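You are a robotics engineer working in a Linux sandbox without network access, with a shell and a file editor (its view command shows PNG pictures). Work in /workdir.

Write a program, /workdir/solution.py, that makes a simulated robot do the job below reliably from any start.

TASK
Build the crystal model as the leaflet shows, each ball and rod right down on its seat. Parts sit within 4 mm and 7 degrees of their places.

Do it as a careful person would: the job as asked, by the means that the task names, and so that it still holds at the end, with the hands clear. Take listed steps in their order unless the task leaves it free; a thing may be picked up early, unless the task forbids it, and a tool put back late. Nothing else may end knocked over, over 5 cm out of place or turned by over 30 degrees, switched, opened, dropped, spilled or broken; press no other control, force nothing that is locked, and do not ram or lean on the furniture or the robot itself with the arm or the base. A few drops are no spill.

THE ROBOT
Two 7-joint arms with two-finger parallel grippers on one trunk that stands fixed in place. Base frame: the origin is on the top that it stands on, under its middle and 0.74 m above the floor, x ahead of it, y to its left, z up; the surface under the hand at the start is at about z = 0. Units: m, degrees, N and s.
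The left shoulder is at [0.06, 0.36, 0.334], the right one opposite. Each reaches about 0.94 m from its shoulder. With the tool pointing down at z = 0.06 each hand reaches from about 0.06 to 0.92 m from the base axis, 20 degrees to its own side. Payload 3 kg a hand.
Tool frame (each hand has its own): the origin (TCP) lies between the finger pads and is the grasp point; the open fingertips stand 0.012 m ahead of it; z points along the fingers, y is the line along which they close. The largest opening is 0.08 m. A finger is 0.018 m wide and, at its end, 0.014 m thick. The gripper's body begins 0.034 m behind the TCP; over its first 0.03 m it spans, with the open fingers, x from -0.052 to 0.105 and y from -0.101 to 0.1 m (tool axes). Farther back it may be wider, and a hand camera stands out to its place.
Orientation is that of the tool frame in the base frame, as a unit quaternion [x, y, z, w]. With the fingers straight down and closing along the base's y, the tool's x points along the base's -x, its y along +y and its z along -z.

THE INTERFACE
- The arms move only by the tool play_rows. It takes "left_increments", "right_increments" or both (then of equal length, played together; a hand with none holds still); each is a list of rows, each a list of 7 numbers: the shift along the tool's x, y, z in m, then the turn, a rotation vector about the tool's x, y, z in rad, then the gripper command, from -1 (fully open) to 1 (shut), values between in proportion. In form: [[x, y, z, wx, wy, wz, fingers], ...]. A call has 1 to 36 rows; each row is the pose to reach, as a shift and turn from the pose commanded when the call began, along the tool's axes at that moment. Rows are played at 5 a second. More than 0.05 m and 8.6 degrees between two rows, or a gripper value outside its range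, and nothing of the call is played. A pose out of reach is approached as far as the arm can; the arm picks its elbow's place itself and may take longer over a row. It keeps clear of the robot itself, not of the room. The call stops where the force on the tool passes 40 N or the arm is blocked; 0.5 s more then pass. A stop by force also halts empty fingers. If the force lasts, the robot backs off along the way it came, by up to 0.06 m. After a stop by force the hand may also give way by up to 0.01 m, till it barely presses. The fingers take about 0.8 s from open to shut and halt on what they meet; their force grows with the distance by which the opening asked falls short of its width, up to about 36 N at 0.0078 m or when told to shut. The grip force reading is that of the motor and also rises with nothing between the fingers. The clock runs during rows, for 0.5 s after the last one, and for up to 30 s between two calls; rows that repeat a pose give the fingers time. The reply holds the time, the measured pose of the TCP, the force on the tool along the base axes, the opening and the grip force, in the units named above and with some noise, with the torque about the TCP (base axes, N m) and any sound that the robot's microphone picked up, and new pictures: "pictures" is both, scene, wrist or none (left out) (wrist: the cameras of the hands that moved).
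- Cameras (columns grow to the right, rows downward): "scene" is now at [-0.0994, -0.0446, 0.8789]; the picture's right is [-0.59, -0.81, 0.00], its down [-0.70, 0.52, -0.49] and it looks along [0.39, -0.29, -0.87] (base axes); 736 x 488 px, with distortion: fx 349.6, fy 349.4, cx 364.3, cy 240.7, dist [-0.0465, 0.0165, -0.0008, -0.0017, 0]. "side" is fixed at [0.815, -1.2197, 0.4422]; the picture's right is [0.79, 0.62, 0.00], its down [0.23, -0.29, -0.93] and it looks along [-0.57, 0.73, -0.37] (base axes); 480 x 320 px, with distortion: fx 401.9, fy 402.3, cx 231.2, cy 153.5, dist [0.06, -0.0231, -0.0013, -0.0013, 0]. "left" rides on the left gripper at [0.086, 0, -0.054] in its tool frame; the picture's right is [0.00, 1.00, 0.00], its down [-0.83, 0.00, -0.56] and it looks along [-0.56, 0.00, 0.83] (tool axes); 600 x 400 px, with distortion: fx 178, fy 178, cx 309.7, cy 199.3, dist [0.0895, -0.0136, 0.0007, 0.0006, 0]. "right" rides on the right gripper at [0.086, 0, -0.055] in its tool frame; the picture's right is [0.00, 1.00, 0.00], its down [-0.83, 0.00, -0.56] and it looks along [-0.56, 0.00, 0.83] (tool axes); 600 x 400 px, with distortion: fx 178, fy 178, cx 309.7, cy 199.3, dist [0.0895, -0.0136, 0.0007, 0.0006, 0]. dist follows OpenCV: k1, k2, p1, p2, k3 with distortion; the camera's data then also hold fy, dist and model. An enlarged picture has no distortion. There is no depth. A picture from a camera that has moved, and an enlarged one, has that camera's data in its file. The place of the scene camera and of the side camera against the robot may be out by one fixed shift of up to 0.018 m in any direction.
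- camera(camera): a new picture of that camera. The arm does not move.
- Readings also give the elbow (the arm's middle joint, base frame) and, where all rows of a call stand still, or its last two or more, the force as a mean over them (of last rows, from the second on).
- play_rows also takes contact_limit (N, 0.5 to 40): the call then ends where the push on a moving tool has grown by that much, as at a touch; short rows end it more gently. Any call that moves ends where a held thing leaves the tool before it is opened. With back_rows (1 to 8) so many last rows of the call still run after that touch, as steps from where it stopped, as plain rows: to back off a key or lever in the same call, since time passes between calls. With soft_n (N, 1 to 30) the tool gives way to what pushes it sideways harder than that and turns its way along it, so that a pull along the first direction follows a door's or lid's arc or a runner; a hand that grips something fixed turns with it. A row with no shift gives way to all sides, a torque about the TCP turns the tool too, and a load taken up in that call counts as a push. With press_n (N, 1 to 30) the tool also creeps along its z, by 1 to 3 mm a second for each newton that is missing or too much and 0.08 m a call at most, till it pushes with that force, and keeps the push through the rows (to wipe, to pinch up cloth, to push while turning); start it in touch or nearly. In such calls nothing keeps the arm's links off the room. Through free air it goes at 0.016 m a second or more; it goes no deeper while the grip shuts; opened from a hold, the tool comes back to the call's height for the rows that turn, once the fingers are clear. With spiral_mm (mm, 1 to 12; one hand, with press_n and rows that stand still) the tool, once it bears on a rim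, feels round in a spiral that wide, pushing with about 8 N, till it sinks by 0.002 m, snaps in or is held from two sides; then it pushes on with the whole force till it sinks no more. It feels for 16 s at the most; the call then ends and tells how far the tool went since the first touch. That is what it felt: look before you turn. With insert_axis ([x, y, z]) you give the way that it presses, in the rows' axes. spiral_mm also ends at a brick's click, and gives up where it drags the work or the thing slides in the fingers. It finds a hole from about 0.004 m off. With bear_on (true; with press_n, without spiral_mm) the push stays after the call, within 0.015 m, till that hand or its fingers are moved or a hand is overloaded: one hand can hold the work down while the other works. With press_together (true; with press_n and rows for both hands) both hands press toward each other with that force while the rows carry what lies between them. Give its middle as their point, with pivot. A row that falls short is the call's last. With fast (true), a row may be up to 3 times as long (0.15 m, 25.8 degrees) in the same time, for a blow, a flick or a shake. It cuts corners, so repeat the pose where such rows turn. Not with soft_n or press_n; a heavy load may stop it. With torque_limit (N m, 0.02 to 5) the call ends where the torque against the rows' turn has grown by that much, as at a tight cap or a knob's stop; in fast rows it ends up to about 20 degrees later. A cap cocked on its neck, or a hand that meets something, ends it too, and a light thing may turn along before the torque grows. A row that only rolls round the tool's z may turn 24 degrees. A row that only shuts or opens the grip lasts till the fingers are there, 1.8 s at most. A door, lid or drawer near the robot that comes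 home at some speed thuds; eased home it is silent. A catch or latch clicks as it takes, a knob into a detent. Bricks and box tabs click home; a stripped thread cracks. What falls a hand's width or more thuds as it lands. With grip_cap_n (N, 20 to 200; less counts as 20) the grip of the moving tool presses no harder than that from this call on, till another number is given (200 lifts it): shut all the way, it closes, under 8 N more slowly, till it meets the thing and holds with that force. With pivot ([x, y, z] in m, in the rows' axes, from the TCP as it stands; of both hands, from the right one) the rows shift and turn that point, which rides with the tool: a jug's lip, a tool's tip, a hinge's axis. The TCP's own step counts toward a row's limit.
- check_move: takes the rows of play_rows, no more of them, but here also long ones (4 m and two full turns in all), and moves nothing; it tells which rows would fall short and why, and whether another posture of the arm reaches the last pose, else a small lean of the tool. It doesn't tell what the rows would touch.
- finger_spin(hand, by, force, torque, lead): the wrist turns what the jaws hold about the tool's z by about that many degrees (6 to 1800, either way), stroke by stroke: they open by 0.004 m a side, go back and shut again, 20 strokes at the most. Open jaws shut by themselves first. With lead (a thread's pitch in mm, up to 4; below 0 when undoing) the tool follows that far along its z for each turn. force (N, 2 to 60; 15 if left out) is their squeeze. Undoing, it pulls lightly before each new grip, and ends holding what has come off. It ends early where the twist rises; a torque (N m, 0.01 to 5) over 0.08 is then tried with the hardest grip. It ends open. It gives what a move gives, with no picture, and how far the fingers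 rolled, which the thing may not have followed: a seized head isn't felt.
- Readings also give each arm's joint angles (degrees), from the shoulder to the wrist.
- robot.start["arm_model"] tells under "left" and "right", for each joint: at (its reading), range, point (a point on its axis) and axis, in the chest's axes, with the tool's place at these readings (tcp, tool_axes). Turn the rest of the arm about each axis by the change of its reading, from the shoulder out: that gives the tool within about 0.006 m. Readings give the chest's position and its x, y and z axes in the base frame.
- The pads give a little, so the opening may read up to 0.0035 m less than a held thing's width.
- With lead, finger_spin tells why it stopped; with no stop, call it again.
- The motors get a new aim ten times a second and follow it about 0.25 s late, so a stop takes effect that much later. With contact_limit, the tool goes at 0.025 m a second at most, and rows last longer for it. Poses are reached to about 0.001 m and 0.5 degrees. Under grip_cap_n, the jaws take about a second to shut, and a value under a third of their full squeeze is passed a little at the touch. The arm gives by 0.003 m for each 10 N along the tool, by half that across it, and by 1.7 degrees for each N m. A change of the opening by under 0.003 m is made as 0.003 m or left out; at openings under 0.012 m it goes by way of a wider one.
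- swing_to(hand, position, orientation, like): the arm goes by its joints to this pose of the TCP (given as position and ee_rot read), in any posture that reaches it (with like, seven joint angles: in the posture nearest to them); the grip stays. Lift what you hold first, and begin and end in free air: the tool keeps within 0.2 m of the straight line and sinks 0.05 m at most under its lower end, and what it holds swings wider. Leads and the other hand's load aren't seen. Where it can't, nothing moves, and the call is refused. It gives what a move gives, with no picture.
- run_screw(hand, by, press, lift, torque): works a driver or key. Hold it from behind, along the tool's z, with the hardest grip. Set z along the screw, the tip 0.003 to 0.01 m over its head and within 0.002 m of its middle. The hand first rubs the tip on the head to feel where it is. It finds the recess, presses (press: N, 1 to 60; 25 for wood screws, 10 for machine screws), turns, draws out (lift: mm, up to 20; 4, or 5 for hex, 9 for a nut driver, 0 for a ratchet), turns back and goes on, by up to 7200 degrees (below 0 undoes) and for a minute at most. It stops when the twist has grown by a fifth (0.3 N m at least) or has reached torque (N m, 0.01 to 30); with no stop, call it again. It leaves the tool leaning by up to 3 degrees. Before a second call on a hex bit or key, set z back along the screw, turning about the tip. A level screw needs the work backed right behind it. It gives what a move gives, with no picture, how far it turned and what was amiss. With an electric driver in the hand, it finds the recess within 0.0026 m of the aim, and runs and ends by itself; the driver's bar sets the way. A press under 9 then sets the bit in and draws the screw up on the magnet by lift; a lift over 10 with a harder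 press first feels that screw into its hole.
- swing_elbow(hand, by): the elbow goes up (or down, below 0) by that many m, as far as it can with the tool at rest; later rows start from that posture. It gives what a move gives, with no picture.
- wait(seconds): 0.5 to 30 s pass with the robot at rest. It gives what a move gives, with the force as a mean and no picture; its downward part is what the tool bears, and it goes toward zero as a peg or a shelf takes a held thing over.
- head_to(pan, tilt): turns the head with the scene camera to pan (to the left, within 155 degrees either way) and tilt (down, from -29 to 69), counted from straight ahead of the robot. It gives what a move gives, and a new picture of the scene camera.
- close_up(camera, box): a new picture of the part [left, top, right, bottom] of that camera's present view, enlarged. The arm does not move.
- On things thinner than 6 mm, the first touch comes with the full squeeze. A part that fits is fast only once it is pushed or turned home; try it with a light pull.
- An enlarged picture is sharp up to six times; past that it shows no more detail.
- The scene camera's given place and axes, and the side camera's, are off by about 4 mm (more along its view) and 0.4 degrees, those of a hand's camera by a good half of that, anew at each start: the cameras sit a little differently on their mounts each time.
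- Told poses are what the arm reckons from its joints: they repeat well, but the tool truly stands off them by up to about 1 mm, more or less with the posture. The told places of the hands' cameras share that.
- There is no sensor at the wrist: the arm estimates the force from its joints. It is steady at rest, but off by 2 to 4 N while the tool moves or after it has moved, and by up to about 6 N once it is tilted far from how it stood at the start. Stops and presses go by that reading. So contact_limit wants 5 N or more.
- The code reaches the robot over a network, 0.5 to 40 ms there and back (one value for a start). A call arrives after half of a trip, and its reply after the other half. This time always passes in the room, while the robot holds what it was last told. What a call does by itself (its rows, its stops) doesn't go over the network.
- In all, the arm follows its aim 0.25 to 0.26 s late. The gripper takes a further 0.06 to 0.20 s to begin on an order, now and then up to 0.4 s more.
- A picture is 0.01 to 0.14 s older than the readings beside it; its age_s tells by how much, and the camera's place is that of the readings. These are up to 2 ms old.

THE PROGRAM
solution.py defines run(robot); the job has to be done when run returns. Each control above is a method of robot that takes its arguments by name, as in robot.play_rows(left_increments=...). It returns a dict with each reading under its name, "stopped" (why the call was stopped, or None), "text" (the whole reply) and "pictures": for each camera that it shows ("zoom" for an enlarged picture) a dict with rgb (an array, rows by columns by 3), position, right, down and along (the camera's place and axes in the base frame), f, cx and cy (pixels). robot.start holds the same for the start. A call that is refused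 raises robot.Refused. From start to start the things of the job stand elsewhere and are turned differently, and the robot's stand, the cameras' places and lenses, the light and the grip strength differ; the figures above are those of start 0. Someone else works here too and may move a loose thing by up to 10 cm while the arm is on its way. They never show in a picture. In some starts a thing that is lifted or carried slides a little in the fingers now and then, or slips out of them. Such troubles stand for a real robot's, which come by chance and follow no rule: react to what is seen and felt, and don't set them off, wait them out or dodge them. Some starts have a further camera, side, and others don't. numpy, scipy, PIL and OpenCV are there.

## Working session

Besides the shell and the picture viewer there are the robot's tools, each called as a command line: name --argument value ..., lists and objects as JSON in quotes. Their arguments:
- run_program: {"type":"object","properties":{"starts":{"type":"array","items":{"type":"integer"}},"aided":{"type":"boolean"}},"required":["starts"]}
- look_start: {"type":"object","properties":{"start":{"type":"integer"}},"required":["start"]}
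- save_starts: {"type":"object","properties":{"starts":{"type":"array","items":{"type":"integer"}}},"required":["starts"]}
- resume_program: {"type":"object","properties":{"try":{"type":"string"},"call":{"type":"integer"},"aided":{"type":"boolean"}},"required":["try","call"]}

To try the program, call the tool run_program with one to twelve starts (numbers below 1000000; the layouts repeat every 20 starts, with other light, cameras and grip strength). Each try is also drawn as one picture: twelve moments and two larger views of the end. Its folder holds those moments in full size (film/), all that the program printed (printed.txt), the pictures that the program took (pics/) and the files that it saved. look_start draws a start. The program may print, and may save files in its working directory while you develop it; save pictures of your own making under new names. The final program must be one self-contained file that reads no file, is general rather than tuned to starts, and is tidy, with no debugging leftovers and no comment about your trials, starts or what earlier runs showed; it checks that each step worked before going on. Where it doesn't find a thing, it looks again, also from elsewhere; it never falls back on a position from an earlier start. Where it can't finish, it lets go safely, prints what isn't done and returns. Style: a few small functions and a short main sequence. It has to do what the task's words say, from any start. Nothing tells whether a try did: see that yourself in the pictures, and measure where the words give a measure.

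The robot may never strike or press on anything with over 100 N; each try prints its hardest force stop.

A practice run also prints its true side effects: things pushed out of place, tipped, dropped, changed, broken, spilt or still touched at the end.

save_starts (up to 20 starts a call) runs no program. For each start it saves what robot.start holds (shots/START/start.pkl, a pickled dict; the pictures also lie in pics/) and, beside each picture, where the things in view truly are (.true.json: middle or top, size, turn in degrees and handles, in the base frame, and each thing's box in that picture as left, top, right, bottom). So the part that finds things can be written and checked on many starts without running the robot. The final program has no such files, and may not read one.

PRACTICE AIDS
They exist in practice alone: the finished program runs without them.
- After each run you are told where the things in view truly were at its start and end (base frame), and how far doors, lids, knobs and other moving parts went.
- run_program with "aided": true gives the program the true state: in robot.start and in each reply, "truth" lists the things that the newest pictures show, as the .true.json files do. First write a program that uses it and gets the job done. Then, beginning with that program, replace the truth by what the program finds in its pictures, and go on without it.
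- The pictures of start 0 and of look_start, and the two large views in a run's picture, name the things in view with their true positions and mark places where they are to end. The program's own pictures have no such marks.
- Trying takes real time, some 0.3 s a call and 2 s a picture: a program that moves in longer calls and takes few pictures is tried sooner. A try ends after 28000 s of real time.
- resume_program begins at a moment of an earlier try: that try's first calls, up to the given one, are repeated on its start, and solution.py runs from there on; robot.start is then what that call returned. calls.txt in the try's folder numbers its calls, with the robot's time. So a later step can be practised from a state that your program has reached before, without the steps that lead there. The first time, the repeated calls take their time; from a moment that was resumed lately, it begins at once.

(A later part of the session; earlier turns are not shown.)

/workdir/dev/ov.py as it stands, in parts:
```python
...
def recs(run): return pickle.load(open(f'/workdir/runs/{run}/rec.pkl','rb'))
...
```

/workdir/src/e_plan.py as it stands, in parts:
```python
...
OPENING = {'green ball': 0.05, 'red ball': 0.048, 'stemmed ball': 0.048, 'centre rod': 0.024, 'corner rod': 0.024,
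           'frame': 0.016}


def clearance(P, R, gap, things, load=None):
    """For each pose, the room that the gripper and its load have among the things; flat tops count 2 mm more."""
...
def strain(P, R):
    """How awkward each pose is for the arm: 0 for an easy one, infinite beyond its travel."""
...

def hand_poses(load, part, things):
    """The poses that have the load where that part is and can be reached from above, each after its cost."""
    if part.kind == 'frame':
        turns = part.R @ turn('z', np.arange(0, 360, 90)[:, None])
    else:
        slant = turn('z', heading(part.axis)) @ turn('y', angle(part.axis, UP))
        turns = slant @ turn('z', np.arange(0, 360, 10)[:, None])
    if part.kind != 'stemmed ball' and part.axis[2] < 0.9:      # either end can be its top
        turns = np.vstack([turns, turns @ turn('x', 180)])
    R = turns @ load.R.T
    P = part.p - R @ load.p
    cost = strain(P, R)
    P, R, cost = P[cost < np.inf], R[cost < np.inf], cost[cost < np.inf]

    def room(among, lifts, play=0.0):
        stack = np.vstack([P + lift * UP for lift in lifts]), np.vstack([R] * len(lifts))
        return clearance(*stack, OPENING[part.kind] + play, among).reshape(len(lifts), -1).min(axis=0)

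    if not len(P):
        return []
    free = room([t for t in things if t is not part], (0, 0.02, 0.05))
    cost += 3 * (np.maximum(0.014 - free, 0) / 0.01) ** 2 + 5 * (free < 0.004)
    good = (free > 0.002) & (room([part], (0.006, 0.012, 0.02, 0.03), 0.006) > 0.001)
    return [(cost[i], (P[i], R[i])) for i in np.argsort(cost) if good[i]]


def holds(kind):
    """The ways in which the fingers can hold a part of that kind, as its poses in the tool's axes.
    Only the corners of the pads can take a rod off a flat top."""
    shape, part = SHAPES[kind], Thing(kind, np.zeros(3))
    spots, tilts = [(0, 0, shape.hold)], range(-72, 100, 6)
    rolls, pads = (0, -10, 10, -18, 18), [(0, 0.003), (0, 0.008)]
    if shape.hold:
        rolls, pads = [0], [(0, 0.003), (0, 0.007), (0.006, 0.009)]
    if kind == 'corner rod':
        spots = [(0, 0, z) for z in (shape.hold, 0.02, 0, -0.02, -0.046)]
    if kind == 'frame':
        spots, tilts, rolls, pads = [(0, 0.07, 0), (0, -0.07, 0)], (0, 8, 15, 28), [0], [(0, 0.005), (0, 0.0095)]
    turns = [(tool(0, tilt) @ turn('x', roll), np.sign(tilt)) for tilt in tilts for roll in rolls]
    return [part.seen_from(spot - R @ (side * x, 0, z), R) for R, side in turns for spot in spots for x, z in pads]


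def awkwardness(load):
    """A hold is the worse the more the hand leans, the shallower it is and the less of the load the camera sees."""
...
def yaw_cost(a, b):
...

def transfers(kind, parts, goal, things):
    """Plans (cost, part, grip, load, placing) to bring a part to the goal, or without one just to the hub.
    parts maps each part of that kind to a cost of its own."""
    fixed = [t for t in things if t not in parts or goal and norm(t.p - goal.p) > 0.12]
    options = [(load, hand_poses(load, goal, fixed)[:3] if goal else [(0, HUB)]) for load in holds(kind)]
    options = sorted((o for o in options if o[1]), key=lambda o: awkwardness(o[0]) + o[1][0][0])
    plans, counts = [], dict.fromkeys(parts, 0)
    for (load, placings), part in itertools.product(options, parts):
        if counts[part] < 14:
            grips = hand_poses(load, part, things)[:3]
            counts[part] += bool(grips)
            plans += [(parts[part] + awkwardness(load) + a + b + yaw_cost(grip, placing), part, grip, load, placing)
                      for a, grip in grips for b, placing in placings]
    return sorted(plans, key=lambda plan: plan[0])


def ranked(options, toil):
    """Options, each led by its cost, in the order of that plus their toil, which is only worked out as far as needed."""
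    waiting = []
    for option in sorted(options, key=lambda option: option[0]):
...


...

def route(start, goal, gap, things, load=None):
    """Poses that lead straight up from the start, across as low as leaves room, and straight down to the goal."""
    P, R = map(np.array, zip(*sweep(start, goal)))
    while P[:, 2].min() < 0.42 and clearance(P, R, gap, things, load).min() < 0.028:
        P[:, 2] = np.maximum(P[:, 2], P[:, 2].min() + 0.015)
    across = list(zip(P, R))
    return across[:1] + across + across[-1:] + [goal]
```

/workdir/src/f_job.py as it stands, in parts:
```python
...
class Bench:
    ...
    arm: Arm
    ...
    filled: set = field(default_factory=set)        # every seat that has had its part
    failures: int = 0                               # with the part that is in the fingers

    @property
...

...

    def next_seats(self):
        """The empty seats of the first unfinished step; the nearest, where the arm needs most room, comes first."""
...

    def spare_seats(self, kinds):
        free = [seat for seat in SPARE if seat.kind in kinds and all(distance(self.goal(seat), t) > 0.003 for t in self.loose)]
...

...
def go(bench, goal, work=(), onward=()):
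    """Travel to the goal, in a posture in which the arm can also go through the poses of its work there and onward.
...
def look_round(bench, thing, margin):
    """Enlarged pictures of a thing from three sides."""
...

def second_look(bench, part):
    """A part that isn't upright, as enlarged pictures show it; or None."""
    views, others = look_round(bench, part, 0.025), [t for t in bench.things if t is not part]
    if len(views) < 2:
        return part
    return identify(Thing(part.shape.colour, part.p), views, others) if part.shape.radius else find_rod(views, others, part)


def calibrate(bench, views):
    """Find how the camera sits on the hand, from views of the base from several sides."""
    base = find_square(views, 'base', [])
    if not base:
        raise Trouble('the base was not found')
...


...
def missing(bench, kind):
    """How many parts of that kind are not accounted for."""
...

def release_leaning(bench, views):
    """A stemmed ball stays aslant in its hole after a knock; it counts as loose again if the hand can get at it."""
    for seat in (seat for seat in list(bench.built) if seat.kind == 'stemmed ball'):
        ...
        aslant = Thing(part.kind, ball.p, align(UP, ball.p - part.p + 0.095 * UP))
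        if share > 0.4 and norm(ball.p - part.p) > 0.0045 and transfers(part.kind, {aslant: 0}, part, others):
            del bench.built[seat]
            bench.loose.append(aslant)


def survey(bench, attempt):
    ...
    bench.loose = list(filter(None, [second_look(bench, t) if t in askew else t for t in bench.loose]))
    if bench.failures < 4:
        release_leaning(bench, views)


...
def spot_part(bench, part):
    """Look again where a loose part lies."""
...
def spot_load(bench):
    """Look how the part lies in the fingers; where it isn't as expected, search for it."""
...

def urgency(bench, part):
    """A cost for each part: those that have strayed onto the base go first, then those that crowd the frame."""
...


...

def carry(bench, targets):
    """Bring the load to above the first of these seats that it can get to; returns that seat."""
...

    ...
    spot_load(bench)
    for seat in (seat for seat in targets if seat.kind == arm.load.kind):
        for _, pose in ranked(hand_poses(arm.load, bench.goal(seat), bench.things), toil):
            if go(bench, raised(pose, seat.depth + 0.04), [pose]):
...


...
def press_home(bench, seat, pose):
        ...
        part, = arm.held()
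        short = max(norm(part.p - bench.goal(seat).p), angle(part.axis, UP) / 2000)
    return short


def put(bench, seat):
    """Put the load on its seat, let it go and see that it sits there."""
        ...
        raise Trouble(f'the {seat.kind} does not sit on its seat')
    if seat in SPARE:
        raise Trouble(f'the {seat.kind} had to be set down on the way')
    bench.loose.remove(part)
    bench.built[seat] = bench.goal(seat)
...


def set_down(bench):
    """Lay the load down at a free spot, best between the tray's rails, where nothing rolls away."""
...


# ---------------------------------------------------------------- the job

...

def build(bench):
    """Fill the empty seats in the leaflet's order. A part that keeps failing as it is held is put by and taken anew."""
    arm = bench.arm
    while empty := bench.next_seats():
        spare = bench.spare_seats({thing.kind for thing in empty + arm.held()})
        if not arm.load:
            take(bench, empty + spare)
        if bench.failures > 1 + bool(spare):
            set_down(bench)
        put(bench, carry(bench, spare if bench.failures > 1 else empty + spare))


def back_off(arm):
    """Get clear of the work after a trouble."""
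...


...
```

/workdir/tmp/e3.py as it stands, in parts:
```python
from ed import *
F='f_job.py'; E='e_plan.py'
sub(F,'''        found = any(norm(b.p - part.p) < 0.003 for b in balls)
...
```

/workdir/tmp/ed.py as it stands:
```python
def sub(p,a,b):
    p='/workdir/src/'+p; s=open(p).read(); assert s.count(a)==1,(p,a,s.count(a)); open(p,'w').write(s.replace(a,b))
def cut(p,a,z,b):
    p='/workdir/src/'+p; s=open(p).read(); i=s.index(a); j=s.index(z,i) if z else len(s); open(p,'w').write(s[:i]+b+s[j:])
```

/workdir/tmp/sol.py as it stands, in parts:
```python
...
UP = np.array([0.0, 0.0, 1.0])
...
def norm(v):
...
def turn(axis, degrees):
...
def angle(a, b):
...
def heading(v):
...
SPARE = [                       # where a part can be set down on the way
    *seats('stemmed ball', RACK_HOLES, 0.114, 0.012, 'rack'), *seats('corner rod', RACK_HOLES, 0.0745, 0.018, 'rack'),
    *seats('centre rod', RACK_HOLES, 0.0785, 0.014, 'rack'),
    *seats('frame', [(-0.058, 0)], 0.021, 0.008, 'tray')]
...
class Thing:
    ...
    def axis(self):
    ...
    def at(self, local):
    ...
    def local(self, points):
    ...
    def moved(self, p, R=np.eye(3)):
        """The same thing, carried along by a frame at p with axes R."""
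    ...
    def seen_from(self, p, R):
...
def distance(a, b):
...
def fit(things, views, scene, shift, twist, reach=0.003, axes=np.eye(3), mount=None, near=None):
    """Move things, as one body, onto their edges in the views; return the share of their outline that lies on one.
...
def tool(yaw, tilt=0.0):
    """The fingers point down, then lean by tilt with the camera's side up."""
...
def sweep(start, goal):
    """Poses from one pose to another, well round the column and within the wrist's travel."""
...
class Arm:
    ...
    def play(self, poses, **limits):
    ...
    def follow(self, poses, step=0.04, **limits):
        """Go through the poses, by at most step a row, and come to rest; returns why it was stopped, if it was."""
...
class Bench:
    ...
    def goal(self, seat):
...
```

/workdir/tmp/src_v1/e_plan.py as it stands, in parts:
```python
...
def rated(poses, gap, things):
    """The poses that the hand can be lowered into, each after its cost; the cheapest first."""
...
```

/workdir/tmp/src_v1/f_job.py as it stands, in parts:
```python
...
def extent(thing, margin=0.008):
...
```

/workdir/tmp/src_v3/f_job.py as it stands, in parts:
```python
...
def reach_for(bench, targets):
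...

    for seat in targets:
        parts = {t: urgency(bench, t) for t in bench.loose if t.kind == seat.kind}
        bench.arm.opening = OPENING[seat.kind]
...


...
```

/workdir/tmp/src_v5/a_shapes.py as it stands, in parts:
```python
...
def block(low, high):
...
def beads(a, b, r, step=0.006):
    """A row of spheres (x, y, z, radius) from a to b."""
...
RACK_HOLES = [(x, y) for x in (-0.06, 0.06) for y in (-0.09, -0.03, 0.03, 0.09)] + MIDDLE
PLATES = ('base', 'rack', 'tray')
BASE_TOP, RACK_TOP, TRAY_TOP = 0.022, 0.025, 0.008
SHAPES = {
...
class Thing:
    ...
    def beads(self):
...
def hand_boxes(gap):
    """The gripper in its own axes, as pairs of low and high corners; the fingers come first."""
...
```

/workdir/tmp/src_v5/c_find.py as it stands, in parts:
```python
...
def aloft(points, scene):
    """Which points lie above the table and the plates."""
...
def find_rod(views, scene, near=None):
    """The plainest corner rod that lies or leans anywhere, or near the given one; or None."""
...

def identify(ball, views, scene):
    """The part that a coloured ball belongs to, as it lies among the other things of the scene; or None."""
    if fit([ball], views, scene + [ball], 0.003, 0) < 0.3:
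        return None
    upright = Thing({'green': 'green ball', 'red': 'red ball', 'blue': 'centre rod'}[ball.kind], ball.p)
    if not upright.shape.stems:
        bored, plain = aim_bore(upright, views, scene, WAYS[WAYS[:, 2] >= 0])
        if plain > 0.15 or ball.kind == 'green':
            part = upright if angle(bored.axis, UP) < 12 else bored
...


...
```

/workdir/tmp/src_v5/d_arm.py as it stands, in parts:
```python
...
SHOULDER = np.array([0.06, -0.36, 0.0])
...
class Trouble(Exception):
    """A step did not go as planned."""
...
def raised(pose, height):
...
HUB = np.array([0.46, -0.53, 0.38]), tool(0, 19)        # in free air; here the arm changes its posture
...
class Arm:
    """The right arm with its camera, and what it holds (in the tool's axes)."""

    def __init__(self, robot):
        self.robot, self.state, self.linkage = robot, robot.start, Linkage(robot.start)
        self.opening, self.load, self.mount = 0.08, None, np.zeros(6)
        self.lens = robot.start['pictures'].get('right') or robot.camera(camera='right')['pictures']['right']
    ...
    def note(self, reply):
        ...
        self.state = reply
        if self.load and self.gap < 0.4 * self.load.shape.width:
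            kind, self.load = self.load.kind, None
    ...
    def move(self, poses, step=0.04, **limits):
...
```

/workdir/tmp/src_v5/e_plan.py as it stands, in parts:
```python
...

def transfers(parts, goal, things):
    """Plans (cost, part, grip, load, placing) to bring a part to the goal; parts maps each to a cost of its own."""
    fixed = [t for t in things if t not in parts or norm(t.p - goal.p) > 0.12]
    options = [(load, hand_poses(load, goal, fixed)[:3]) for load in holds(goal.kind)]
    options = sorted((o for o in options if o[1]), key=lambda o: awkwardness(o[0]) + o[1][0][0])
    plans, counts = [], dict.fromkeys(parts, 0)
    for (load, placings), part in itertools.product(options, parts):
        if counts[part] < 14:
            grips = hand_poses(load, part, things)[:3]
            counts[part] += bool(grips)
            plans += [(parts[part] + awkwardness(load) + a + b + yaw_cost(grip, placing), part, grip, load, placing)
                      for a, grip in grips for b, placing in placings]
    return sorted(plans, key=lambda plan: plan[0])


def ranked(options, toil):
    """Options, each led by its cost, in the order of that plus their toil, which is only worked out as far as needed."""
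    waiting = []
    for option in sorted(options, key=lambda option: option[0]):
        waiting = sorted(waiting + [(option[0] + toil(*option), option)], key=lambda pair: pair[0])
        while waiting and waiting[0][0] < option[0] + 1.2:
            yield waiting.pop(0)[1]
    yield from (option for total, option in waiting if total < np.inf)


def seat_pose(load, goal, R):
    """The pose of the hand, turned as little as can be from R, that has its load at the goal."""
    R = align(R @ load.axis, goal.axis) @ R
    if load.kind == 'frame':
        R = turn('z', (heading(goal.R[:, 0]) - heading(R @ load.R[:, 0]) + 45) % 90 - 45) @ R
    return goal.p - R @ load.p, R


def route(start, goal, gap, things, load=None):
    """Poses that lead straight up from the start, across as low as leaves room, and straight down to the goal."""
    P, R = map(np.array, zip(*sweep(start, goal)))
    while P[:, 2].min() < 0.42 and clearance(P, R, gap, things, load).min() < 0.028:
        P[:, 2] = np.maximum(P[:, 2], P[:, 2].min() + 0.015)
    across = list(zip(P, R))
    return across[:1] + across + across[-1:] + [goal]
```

View /workdir/tmp/a.png

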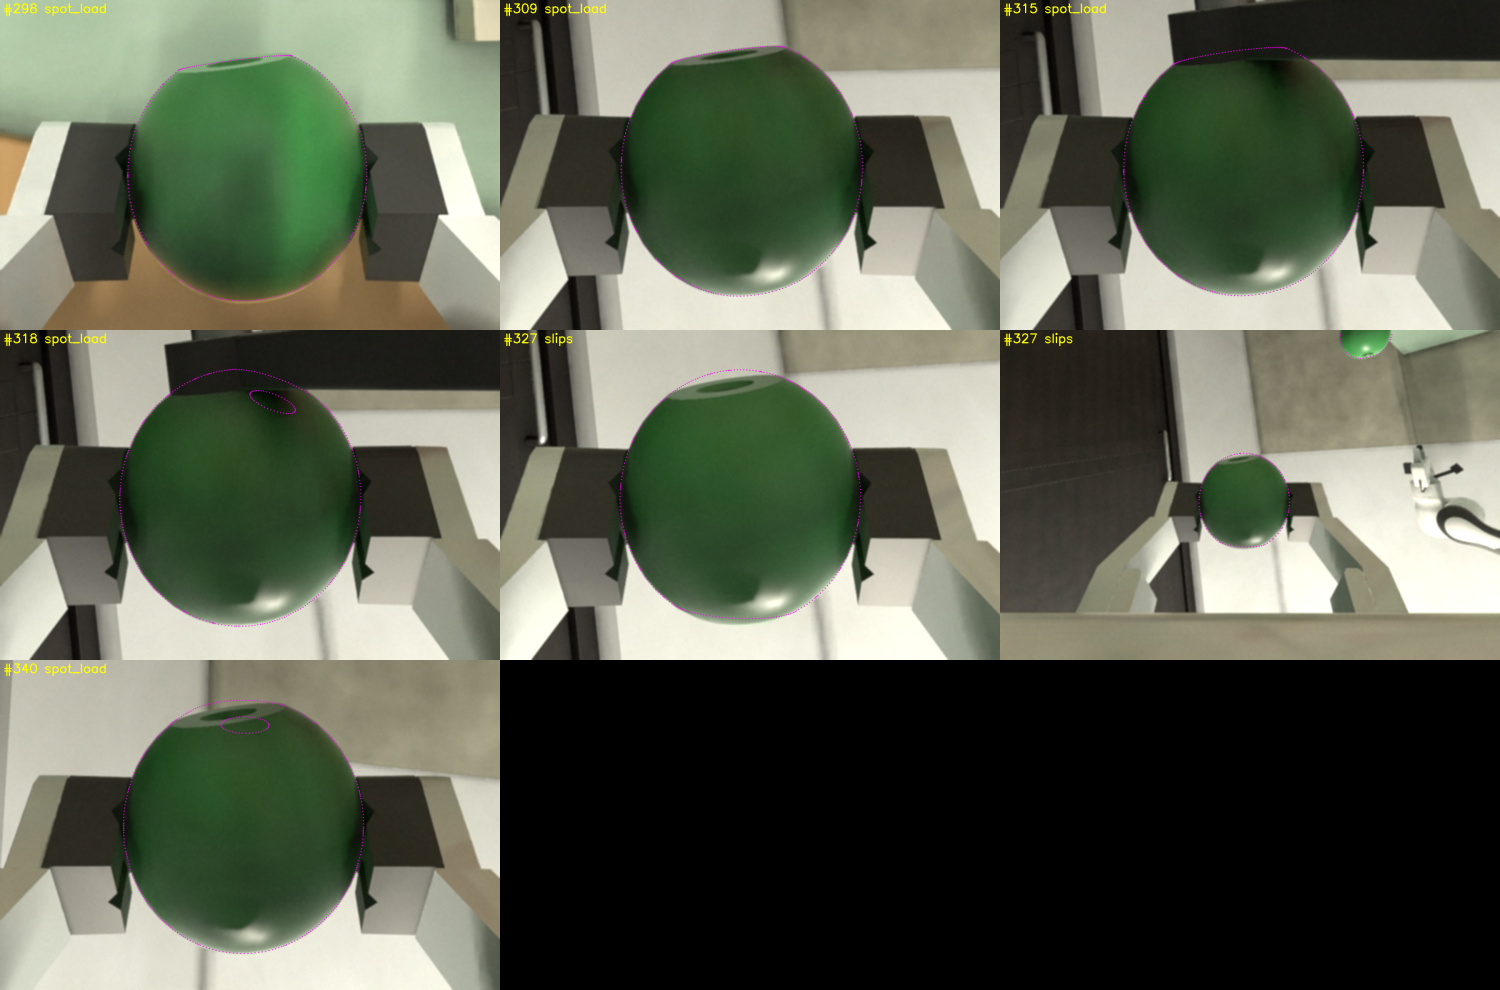

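```bash
cd /workdir && grep -m3 -n "play_rows" runs/023_start108/calls.txt | cut -c1-300; cat > tmp/t82.py <<'E'
import re,sys; sys.path.insert(0,'/workdir/tmp')
from pv import *
# rebuild the first move of each sabotaged carry
for s in range(108,120):
    L=open(f'runs/023_start{s}/log.txt').read().split('\n'); R=recs(f'023_start{s}')
    for i,l in enumerate(L):
        if 'SABOTAGE' in l and 'stemmed' in L[i+2]+L[i+3]:
            took=[x for x in L[:i] if 'TOOK' in x][-1]; play=[x for x in L[:i] if '  play' in x][-1]
            print(s,l[14:],took[14:110],play[14:50],'->',L[i+1][14:50])
E
python3 tmp/t82.py; ls runs/023_start108 runs/023_start108/film | head -30
```

```text
1:1 3.9 s play_rows
2:2 4.8 s play_rows
4:4 8.3 s play_rows
108 SABOTAGE row 7 of 35 TOOK stemmed ball cpu 10.1 posture [ 0.36 18.2   0.17 32.15  0.    0.21  0.  ] load (0.1 0.0 3.4   play 7  (405.0 -246.6 166.8) err ( ->   play 3  (264.1 -522.5 166.5) err (
109 SABOTAGE row 3 of 22 TOOK stemmed ball cpu 2.5 posture [ 0.39 35.99  0.17 54.17 -0.    0.01 -0.  ] load (0.4 0.0 2.8)   play 6  (377.4 -129.5 167.8) err ( ->   play 3  (372.5 -492.4 165.8) err (
110 SABOTAGE row 6 of 13 TOOK stemmed ball cpu 2.4 posture [ 0.36  7.22  0.17 62.62 -0.    0.21 -0.  ] load (-0.3 0.0 3.3   play 7  (416.6 -314.8 167.1) err ( ->   play 3  (326.5 -478.3 165.9) err (
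111 SABOTAGE row 9 of 15 TOOK stemmed ball cpu 2.3 posture [ 0.38 -1.04  0.17 61.19 -0.    0.22  0.  ] load (0.1 0.0 3.5)   play 6  (435.2 -366.8 165.9) err ( ->   play 3  (313.7 -495.1 164.2) err (
112 SABOTAGE row 3 of 19 TOOK stemmed ball cpu 2.9 posture [ 0.36 26.3   0.17 53.14  0.    0.11 -0.  ] load (-0.2 0.0 3.3   play 6  (383.4 -200.2 170.5) err ( ->   play 3  (371.6 -412.0 167.6) err (
113 SABOTAGE row 2 of 12 TOOK stemmed ball cpu 2.5 posture [ 0.36 16.62  0.17 53.3  -0.01  0.11  0.  ] load (0.2 0.0 3.1)   play 7  (403.3 -257.5 169.2) err ( ->   play 3  (363.2 -433.2 167.3) err (
115 SABOTAGE row 9 of 28 TOOK stemmed ball cpu 2.2 posture [  0.33   6.78   0.17 102.95   0.    -0.94  -0.  ] load (-0.0    play 7  (384.6 -321.4 168.0) err ( ->   play 3  (210.0 -469.1 164.0) err (
116 SABOTAGE row 2 of 31 TOOK stemmed ball cpu 2.7 posture [ 0.36 24.24  0.17 25.76 -0.01  0.11 -0.  ] load (0.4 0.0 2.9)   play 7  (386.3 -213.1 167.7) err ( ->   play 3  (299.9 -579.9 164.1) err (
117 SABOTAGE row 5 of 22 TOOK stemmed ball cpu 3.6 posture [ 0.33  4.77  0.17 48.52  0.21 -0.33  0.  ] load (1.2 0.0 3.0)   play 6  (387.1 -332.7 166.4) err ( ->   play 3  (460.5 -530.7 380.3) err (
118 SABOTAGE row 9 of 25 TOOK stemmed ball cpu 2.8 posture [ 0.4  24.81  0.17 45.24  0.01 -0.   -0.  ] load (-0.1 0.0 4.0   play 6  (421.0 -193.1 167.8) err ( ->   play 3  (468.4 -542.5 168.0) err (
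119 SABOTAGE row 7 of 33 TOOK stemmed ball cpu 2.8 posture [ 0.29 20.36  0.17 99.59  0.   -0.73 -0.  ] load (-0.6 0.0 3.1   play 7  (334.6 -258.1 167.9) err ( ->   play 3  (193.8 -514.1 163.0) err (
runs/023_start108:
calls.txt
film
film.png
log.txt
pics
printed.txt
rec.pkl
solution.py

runs/023_start108/film:
00_0s.png
01_60s.png
02_97s.png
03_141s.png
04_200s.png
05_288s.png
06_480s.png
07_707s.png
08_962s.png
09_1167s.png
10_1365s.png
11_1532s.png
```

```bash
cd /workdir && python3 dev/sum.py 023 108 111 | cut -c1-250 | awk 'NR<40'; grep -h "STOCK" runs/02[23]_start*/log.txt | grep -o "missing {[^}]*-[0-9][^}]*}" | sort | uniq -c
```

```text
023_start108 elb -0.07  |S gr gr re gr gr 
   [ 170  214.4] SABOTAGE row 2 of 19
   [ 171  220.7] TROUBLE in carry : the centre rod slipped out of the fingers
   |S ce 
   [ 243  297.8] SABOTAGE row 7 of 35
   [ 244  307.7] TROUBLE in carry : the stemmed ball slipped out of the fingers
   #84 S {'stemmed ball': 1} built 6 ['stemmed ball (406.8 -295.3 113.5) tilt 22 head -171 ']
   #85 S {'stemmed ball': 1} built 6 []
   #86 S {'stemmed ball': 1} built 6 []
   st 
   [ 352  473.4] TROUBLE in take : the stemmed ball is not where it was
   #103 S {'stemmed ball': 1} built 7 ['stemmed ball (399.9 -201.0 113.6) tilt 33 head -121 ']
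   #104 S {'stemmed ball': 1} built 7 []
   #105 S {'stemmed ball': 1} built 7 []
   ?#110 st ?#128 st 
   [ 491  655.7] TROUBLE in take : no stemmed ball was found that can be picked up
   #142 S {'stemmed ball': 1} built 9 []
   #143 S {'red ball': -1, 'stemmed ball': 1} built 9 ['red ball (334.2 -526.9 25.8) tilt 69 head -61 ']
   #144 S {'stemmed ball': 1} built 9 []
   [ 564  771.2] TROUBLE in take : no stemmed ball was found that can be picked up
   #145 S {'stemmed ball': 1} built 9 []
   #146 S {'stemmed ball': 1} built 9 []
   #147 S {'stemmed ball': 1} built 9 []
   [ 633  882.3] TROUBLE in take : no stemmed ball was found that can be picked up
   #148 S {'stemmed ball': 1} built 9 []
   #149 S {'stemmed ball': 1} built 9 []
   #150 S {'stemmed ball': 1} built 9 []
   [ 706 1008.1] TROUBLE in take : no stemmed ball was found that can be picked up
   #151 S {'stemmed ball': 1} built 9 []
   #152 S {'stemmed ball': 1} built 9 []
   #153 S {'stemmed ball': 1} built 9 []
   [ 779 1132.1] TROUBLE in take : no stemmed ball was found that can be picked up
   #154 S {'stemmed ball': 1} built 9 []
   #155 S {'stemmed ball': 1} built 9 []
   #156 S {'stemmed ball': 1} built 9 []
   [ 852 1257.4] TROUBLE in take : no stemmed ball was found that can be picked up
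   #157 S {'stemmed ball': 1} built 9 []
   #158 S {'stemmed ball': 1} built 9 []
   #159 S {'stemmed ball': 1} built 9 []
     22 missing {'red ball': -1, 'stemmed ball': 1}
```

```bash
cd /workdir && rm -rf tmp/src_v6 && cp -r src tmp/src_v6 && cd tmp && cat > e10.py <<'E'
from ed import *
# ---- plan
cut('e_plan.py','def hand_poses(','def holds(','''def rated(P, R, gap, part, things):
    """Those of these poses in which the open hand can come down onto the part, each after its cost; the best first."""
    def room(among, lifts, play=0.0):
        stack = np.vstack([P + lift * UP for lift in lifts]), np.vstack([R] * len(lifts))
        return clearance(*stack, gap + play, among).reshape(len(lifts), -1).min(axis=0)

    cost = strain(P, R)
    P, R, cost = P[cost < np.inf], R[cost < np.inf], cost[cost < np.inf]
    if not len(P):
        return []
    free = room([t for t in things if t is not part], (0, 0.02, 0.05))
    cost += 3 * (np.maximum(0.014 - free, 0) / 0.01) ** 2 + 5 * (free < 0.004)
    good = (free > 0.002) & (room([part], (0.006, 0.012, 0.02, 0.03), 0.006) > 0.001)
    return [(cost[i], (P[i], R[i])) for i in np.argsort(cost) if good[i]]


def hand_poses(load, part, things):
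    """The rated poses that have the load where that part is."""
    if part.kind == 'frame':
        turns = part.R @ turn('z', np.arange(0, 360, 90)[:, None])
    else:
        slant = turn('z', heading(part.axis)) @ turn('y', angle(part.axis, UP))
        turns = slant @ turn('z', np.arange(0, 360, 10)[:, None])
    if part.kind != 'stemmed ball' and part.axis[2] < 0.9:      # either end can be its top
        turns = np.vstack([turns, turns @ turn('x', 180)])
    R = turns @ load.R.T
    return rated(part.p - R @ load.p, R, OPENING[part.kind], part, things)


''')
cut('e_plan.py','def transfers(','def ranked(','''def transfers(parts, goal, things):
    """Plans (cost, part, grip, load, placing) to bring a part to the goal. parts maps each to a cost of its own."""
    fixed = [t for t in things if t not in parts or norm(t.p - goal.p) > 0.12]
    options = [(load, hand_poses(load, goal, fixed)[:3]) for load in holds(goal.kind)]
    options = sorted((o for o in options if o[1]), key=lambda o: awkwardness(o[0]) + o[1][0][0])
    plans, counts = [], dict.fromkeys(parts, 0)
    for (load, placings), part in itertools.product(options, parts):
        if counts[part] < 14:
            grips = hand_poses(load, part, things)[:3]
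            counts[part] += bool(grips)
            plans += [(parts[part] + awkwardness(load) + a + b + yaw_cost(grip, placing), part, grip, load, placing)
                      for a, grip in grips for b, placing in placings]
    return sorted(plans, key=lambda plan: plan[0])


def snatches(part, things):
    """Grips (cost, pose, opening) on a part's ball or bare shaft from any side, to get it out of a tight spot."""
    shape, skew, grips = part.shape, np.abs(STANCES[..., 1] @ part.axis), []
    spots = [(0, 2 * shape.radius, skew * bool(shape.stems) < 0.7)] * bool(shape.radius)
    spots += [(z, 0.01, skew < 0.1) for low, high in shape.stems for z in np.arange(low + 0.004, high, 0.012)]
    for (z, width, square), (x, deep) in itertools.product(spots, [(0, 0.004), (0, 0.008), (0.006, 0.009)]):
        R, gap = STANCES[square], width + 0.008
        P = part.at((0, 0, z)) - deep * R[..., 2] + x * np.sign(R[:, 2:, 0]) * R[..., 0]
        grips += [(cost + 250 * (x + deep) + 30 * abs(z), pose, gap) for cost, pose in rated(P, R, gap, part, things)]
    return sorted(grips, key=lambda grip: grip[0])


def blockers(part, things):
    """The fewest of the upright rods and stemmed balls that have to go before the hand can get at a part."""
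    tall = [t for t in things if t.shape.stems and t.axis[2] > 0.95 and t is not part]
    grips = snatches(part, [t for t in things if t not in tall])
    if not grips or not tall:
        return []
    costs, poses, gaps = zip(*grips)
    P, R = map(np.array, zip(*poses))
    hits = np.array([np.min([clearance(P + z * UP, R, max(gaps), [t]) for z in (0, 0.02, 0.05)], axis=0) < 0.006 for t in tall])
    return list(itertools.compress(tall, hits[:, np.argmin(costs + 8 * hits.sum(axis=0))]))


''')
sub('e_plan.py',"""           'frame': 0.016}
""","""           'frame': 0.016}
STANCES = np.array([tool(yaw, tilt) @ turn('x', roll)
                    for yaw in range(0, 360, 10) for tilt in range(-60, 75, 10) for roll in range(-30, 31, 10)])
""")
cut('e_plan.py','def route(',None,'''def route(start, goal, gap, things, load=None):
    """Poses that lead straight up from the start, across as low as leaves room, and straight down to the goal.
    A stemmed ball, which would tumble far from a height, rises only where it has to."""
    P, R = map(np.array, zip(*sweep(start, goal)))
    top_heavy = bool(load) and load.kind == 'stemmed ball'
    if top_heavy:
        P[:, 2] = P[:, 2].min()
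    while (tight := (clearance(P, R, gap, things, load) < 0.028) & (P[:, 2] < 0.42)).any():
        first = max(tight.argmax() - 1, 0) * top_heavy
        P[first:, 2] = np.maximum(P[first:, 2], P[first:, 2].min() + 0.015)
    across = list(zip(P, R))
    return [(np.r_[start[0][:2], max(start[0][2], P[0, 2])], start[1]), *across[1:], across[-1], goal]
''')
E
python3 e10.py; grep -n "across" -A3 ../tmp/src_v6/e_plan.py | head
```

```text
127:    """Poses that lead straight up from the start, across as low as leaves room, and straight down to the goal."""
128-    P, R = map(np.array, zip(*sweep(start, goal)))
129-    while P[:, 2].min() < 0.42 and clearance(P, R, gap, things, load).min() < 0.028:
130-        P[:, 2] = np.maximum(P[:, 2], P[:, 2].min() + 0.015)
131:    across = list(zip(P, R))
132:    return across[:1] + across + across[-1:] + [goal]
```

```bash
cd /workdir/tmp && cat > e11.py <<'E'
from ed import *
sub('e_plan.py',"    return [(np.r_[start[0][:2], max(start[0][2], P[0, 2])], start[1]), *across[1:], across[-1], goal]\n","    return across[:1] + across + across[-1:] + [goal]\n")
# ---- arm
sub('d_arm.py',"self.opening, self.load, self.mount = 0.08, None, np.zeros(6)","self.opening, self.load, self.span, self.mount = 0.08, None, 0.0, np.zeros(6)")
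sub('d_arm.py',"self.gap < 0.4 * self.load.shape.width:","self.gap < 0.4 * self.span:")
sub('d_arm.py','"""The right arm with its camera, and what it holds (in the tool\'s axes)."""','"""The right arm with its camera, and its load (in the tool\'s axes) with the span at which it was gripped."""')
# ---- find
sub('c_find.py','''def identify(ball, views, scene):
    """The part that a coloured ball belongs to, as it lies among the other things of the scene; or None."""
    if fit([ball], views, scene + [ball], 0.003, 0) < 0.3:
        return None
''','''def identify(ball, views, scene, doubt=0.15):
    """The part that a coloured ball belongs to, as it lies among the other things of the scene; or None.
    A red ball counts as a stemmed one unless a bore shows more plainly than the doubt."""
    if fit([ball], views, scene + [ball], 0.003, 0) < 0.3 or not aloft(ball.p - 0.012 * UP, scene):
        return None
''')
sub('c_find.py',"if plain > 0.15 or ball.kind == 'green':","if plain > doubt or ball.kind == 'green':")
# ---- job
sub('f_job.py',"""    failures: int = 0                               # with the part that is in the fingers
""","""    targets: list = field(default_factory=list)     # the seats that the part in the fingers may go to
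    failures: int = 0                               # since that part was picked up
    detours: int = 0                                # how often a part was put on a spare seat
""")
cut('f_job.py','    def spare_seats(','    def route(','''    def spare_seats(self, kind, away_from=SHOULDER):
        free = [s for s in SPARE if s.kind == kind and all(distance(self.goal(s), t) > 0.003 for t in self.loose)]
        return sorted(free, key=lambda seat: -norm((self.goal(seat).p - away_from)[:2]))[:3]

    def is_over(self, part, kind, margin):
        plate = self.plates[kind]
        return np.all(np.abs(plate.local(part.p)[:2]) < plate.shape.box[1, :2] + margin)

    def strays(self):
        """The loose parts that lie on the base, or have left their places when their turn has come."""
        due = {seat.kind for seat in [*self.filled, *self.next_seats()]}
        placed = [t for t in self.loose if (t.axis[2] > 0.95 if t.shape.stems else self.is_over(t, 'tray', 0))]
        return [t for t in self.loose if self.is_over(t, 'base', 0.005) or t.kind in due and t not in placed]

''')
cut('f_job.py','def second_look(','def calibrate(','''def second_look(bench, part):
    """A part that isn't upright, as enlarged pictures and the count of its kind show it; or None."""
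    views, others = look_round(bench, part, 0.025), [t for t in bench.things if t is not part]
    if len(views) < 2:
        return part
    if not part.shape.radius:
        return find_rod(views, others, part)
    doubt = 0.15 + (missing(bench, part.kind) < 0) * (1 if part.kind == 'red ball' else -1)
    return identify(Thing(part.shape.colour, part.p), views, others, doubt)


''')
sub('f_job.py',"""        if share > 0.4 and norm(ball.p - part.p) > 0.0045 and transfers(part.kind, {aslant: 0}, part, others):
            del bench.built[seat]
            bench.loose.append(aslant)
""","""        if share < 0.4 or norm(ball.p - part.p) < 0.0045:
            continue
        if bench.failures < 4 and transfers({aslant: 0}, part, others):
            del bench.built[seat]
            bench.loose.append(aslant)
        else:
            print('A stemmed ball leans in its hole and cannot be set right.')
""")
sub('f_job.py',"""    if bench.failures < 4:
        release_leaning(bench, views)
""","""    release_leaning(bench, views)
""")
cut('f_job.py','def urgency(','def carry(','''def errands(bench):
    """What to pick up next, in order of preference: parts of one kind, and the seats that they may go to.
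    Strays come first, before more is built round them, and then whatever keeps the hand from them."""
    empty, strays = bench.next_seats(), bench.strays()
    for part in strays:
        own = [seat for seat in empty if seat.kind == part.kind]
        yield [part], own[:1] + bench.spare_seats(part.kind) + own[1:]
    for part in strays if bench.detours < 8 and all(seat.kind != 'frame' for seat in bench.built) else ():
        for other in blockers(part, bench.things):
            if spare := bench.spare_seats(other.kind, part.p):
                yield [other], spare
    for kind in dict.fromkeys(seat.kind for seat in empty):
        own = [seat for seat in empty if seat.kind == kind]
        yield [t for t in bench.loose if t.kind == kind and t not in strays], own + bench.spare_seats(kind)


def urgency(bench, part):
    """A cost for each part: balls that crowd the frame go first, and stemmed balls that bar the way to the base."""
    kind = {'stemmed ball': 'base', 'green ball': 'frame', 'red ball': 'frame'}.get(part.kind)
    return sum(30 * norm(part.p - t.p) for t in [bench.plates['base'], *bench.loose] if t.kind == kind)


def plans(bench, parts, targets):
    """Ways to pick up one of these parts, the best first: part, grip, opening, the seats left to it, the next stop.
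    The last resort is any grip that gets it out of a tight spot, to lay it down elsewhere."""
    def toil(_, part, grip, load, placing):
        return sum(bench.toil(stops, load, part) for stops in ([[grip, placing]] if direct else [[grip], [placing]]))

    for i, seat in enumerate(targets):
        bench.arm.opening = OPENING[seat.kind]
        options = transfers({t: urgency(bench, t) for t in parts}, bench.goal(seat), bench.things)[:180:3]
        for direct in (True, False):
            for _, part, grip, _, placing in ranked(options, toil):
                yield part, grip, OPENING[seat.kind], targets, placing if direct else HUB
    for part in parts:
        for _, grip, opening in snatches(part, bench.things)[:200:4]:
            yield part, grip, opening, [], HUB


def reach_for(bench):
    """Bring the open hand above the next part; returns that part and the grip for it."""
    for errand in errands(bench):
        for part, grip, bench.arm.opening, bench.targets, stop in plans(bench, *errand):
            above = raised(grip, max(extent(part, 0.035)[:, 2].max() - grip[0][2], 0.05))
            if go(bench, above, [grip], bench.route([above, stop], part.seen_from(*grip), part)):
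                return part, grip
    raise Trouble(f'no {bench.next_seats()[0].kind} was found that can be picked up')


def take(bench):
    """Pick up the next part."""
    arm = bench.arm
    part, grip = reach_for(bench)
    hand = Thing('hand', *grip).seen_from(part.p, part.R)
    if part.kind != 'corner rod' or part.axis[2] > 0.95:        # a lying rod's outline is lost among its shadows
        spot_part(bench, part)
    hand, width = hand.moved(part.p, part.R), min(part.shape.width, arm.opening - 0.008)
    arm.move([raised((hand.p, hand.R), 0.025)], 0.02)
    arm.move([(hand.p, hand.R)], 0.005, contact_limit=10)
    arm.grip(0)
    if not 0.65 * width < arm.gap < 1.1 * width + 0.001:
        raise Trouble(f'the fingers missed the {part.kind}')
    bench.loose = [t for t in bench.loose if t is not part]
    bench.built = {seat: t for seat, t in bench.built.items() if t is not part}
    arm.load, arm.span, bench.failures = part.seen_from(*arm.pose), arm.gap, 0
    arm.load.p[1] = part.seen_from(hand.p, hand.R).p[1]
    arm.move([raised(arm.pose, 0.012), raised(arm.pose, 0.05)], 0.012)


''')
E
python3 e11.py; grep -n "planned" src_v6/f_job.py
```

```text
318:    hand, planned = Thing('hand', *grip).seen_from(part.p, part.R), load.moved(*grip).seen_from(part.p, part.R)
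329:    arm.load = planned.moved(part.p, part.R).seen_from(*arm.pose)
```

```bash
cd /workdir/tmp && cat > e12.py <<'E'
from ed import *
cut('f_job.py','def plans(','def carry(','''def plans(bench, parts, targets):
    """Ways to pick up one of these parts, the best first: part, grip, load, opening, its seats and the next stop.
    The last resort is any grip that gets it out of a tight spot, to lay it down elsewhere."""
    def toil(_, part, grip, load, placing):
        return sum(bench.toil(stops, load, part) for stops in ([[grip, placing]] if direct else [[grip], [placing]]))

    for seat in targets if parts else ():
        options = transfers({t: urgency(bench, t) for t in parts}, bench.goal(seat), bench.things)[:180:3]
        for direct in (True, False):
            for _, part, grip, load, placing in ranked(options, toil):
                yield part, grip, load, OPENING[part.kind], targets, placing if direct else HUB
    for part in parts:
        for _, grip, opening in snatches(part, bench.things)[:200:4]:
            yield part, grip, part.seen_from(*grip), opening, [], HUB


def reach_for(bench):
    """Bring the open hand above the next part; returns it, its grip and the load that it will be."""
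    for errand in errands(bench):
        for part, grip, load, opening, targets, stop in plans(bench, *errand):
            bench.arm.opening, bench.targets = opening, targets
            above = raised(grip, max(extent(part, 0.035)[:, 2].max() - grip[0][2], 0.05))
            if go(bench, above, [grip], bench.route([above, stop], load, part)):
                return part, grip, load
    raise Trouble(f'no {bench.next_seats()[0].kind} was found that can be picked up')


def take(bench):
    """Pick up the next part."""
    arm = bench.arm
    part, grip, load = reach_for(bench)
    hand, planned = Thing('hand', *grip).seen_from(part.p, part.R), load.moved(*grip).seen_from(part.p, part.R)
    if part.kind != 'corner rod' or part.axis[2] > 0.95:        # a lying rod's outline is lost among its shadows
        spot_part(bench, part)
    hand, width = hand.moved(part.p, part.R), min(part.shape.width, arm.opening - 0.008)
    arm.move([raised((hand.p, hand.R), 0.025)], 0.02)
    arm.move([(hand.p, hand.R)], 0.005, contact_limit=10)
    arm.grip(0)
    if not 0.65 * width < arm.gap < width + 0.002:
        raise Trouble(f'the fingers missed the {part.kind}')
    bench.loose = [t for t in bench.loose if t is not part]
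    bench.built = {seat: t for seat, t in bench.built.items() if t is not part}
    arm.load, arm.span, bench.failures = planned.moved(part.p, part.R).seen_from(*arm.pose), arm.gap, 0
    arm.load.p[1] = load.p[1]
    arm.move([raised(arm.pose, 0.012), raised(arm.pose, 0.05)], 0.012)


''')
sub('f_job.py',"    for seat in (seat for seat in targets if seat.kind == arm.load.kind):\n","    for seat in targets:\n")
sub('f_job.py',"""        short = max(norm(part.p - bench.goal(seat).p), angle(part.axis, UP) / 2000)
""","""        aslant = 0 if part.kind in BORED else angle(part.axis, UP)          # its peg keeps a ball straight
        short = max(norm(part.p - bench.goal(seat).p), aslant / 2000)
""")
sub('a_shapes.py',"PLATES = ('base', 'rack', 'tray')\n","PLATES, BORED = ('base', 'rack', 'tray'), ('green ball', 'red ball')\n")
sub('f_job.py',"""    if seat in SPARE:
        raise""","""    if seat in SPARE:
        bench.detours += 1
        raise""")
cut('f_job.py','def set_down(','# ---------------------------------------------------------------- the job','''def resting_poses(load, tray, others):
    """Poses, the best first, that have the load on the tray with room round it, lying as low as it can or upright."""
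    spheres, fingers = load.beads(), np.vstack([block(*box) for box in hand_boxes(0.05)])
    points = spheres[:, :3] @ STANCES.swapaxes(1, 2)
    low = np.minimum(np.min(points[..., 2] - spheres[:, 3], axis=1), np.min(STANCES[:, 2] @ fingers.T, axis=1))
    offsets = np.c_[points.mean(axis=1)[:, :2], low]
    costs = 200 * (points[..., 2].max(axis=1) - low) + angle(STANCES[..., 2], -UP) / 30
    if load.kind in BORED:
        costs += np.minimum(angle(STANCES @ load.axis, UP), angle(STANCES @ load.axis, -UP)) / 15
    best = np.repeat(np.argsort(costs)[:144], 49)
    spots = tray.at([(x, y, TRAY_TOP) for x in np.linspace(-0.08, 0.08, 7) for y in np.linspace(-0.08, 0.08, 7)] * 144)
    P, R = spots - offsets[best], STANCES[best]
    room = clearance(P + 0.002 * UP, R, 0.05, others, load)
    costs = costs[best] + strain(P, R) + 20 * norm(spots - tray.p) + 0.1 / np.clip(room - 0.003, 1e-9, 1)
    return [(P[i], R[i]) for i in np.argsort(costs)[:30] if room[i] > 0.004]


def set_down(bench):
    """Lay the load down on the tray, to take it anew."""
    arm, tray = bench.arm, bench.plates['tray']
    with suppress(Misgrip):
        spot_load(bench)
    for pose in resting_poses(arm.load, tray, [t for t in bench.things if t is not tray]):
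        if go(bench, raised(pose, 0.04), [pose]):
            arm.follow([raised(pose, -0.005)], 0.004, contact_limit=8)
            kind, arm.load = arm.load.kind, None
            raise Trouble(f'the {kind} had to be laid down on the way')
    raise Trouble(f'no free spot was found for the {arm.load.kind}')


''')
cut('f_job.py','def build(','def back_off(','''def build(bench):
    """Fill the empty seats in the leaflet's order. A part that keeps failing as it is held is put by and taken anew."""
    while empty := bench.next_seats():
        if not bench.arm.load:
            take(bench)
        targets = [seat for seat in bench.targets if (seat in empty and bench.failures < 2) or seat in SPARE]
        if bench.failures > 2 or not targets:
            set_down(bench)
        put(bench, carry(bench, targets))


''')
E
python3 e12.py; cd ..; sed -n '/^def resting_poses/,/^def set_down/p' src/f_job.py | head -5; H=1 python3 tmp/t21.py 0 3 | cut -c1-400
```

```text
def resting_poses(load, tray, others):
    """Poses, the best first, that have the load on the tray with room round it, lying as low as it can or upright."""
    spheres, fingers = load.beads(), np.vstack([block(*box) for box in hand_boxes(0.05)])
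    points = spheres[:, :3] @ STANCES.swapaxes(1, 2)
    low = np.minimum(np.min(points[..., 2] - spheres[:, 3], axis=1), np.min(STANCES[:, 2] @ fingers.T, axis=1))
0 cpu 62 t 537 held 319 swings 12 loaded 0 miss 0.9 built 20 5 6 5 3 g54/163 r24/168 g18/169 g12/170 g0/165 c30/170 s48/169 s30/171 s12/167 s12/169 c66/169 c48/160 c48/149 c60/130 f8/169 g54/166 r18/170 g18/169 g12/170 g6/162
3 cpu 67 t 514 held 314 swings 12 loaded 0 miss 0.9 built 20 5 6 5 3 g48/166 g24/168 r18/170 g12/167 g0/163 c18/171 s35/173 s26/170 s12/167 s0/171 c42/170 c30/165 c18/164 c24/152 f0/171 g48/167 g18/171 r18/170 g12/169 g0/165
```

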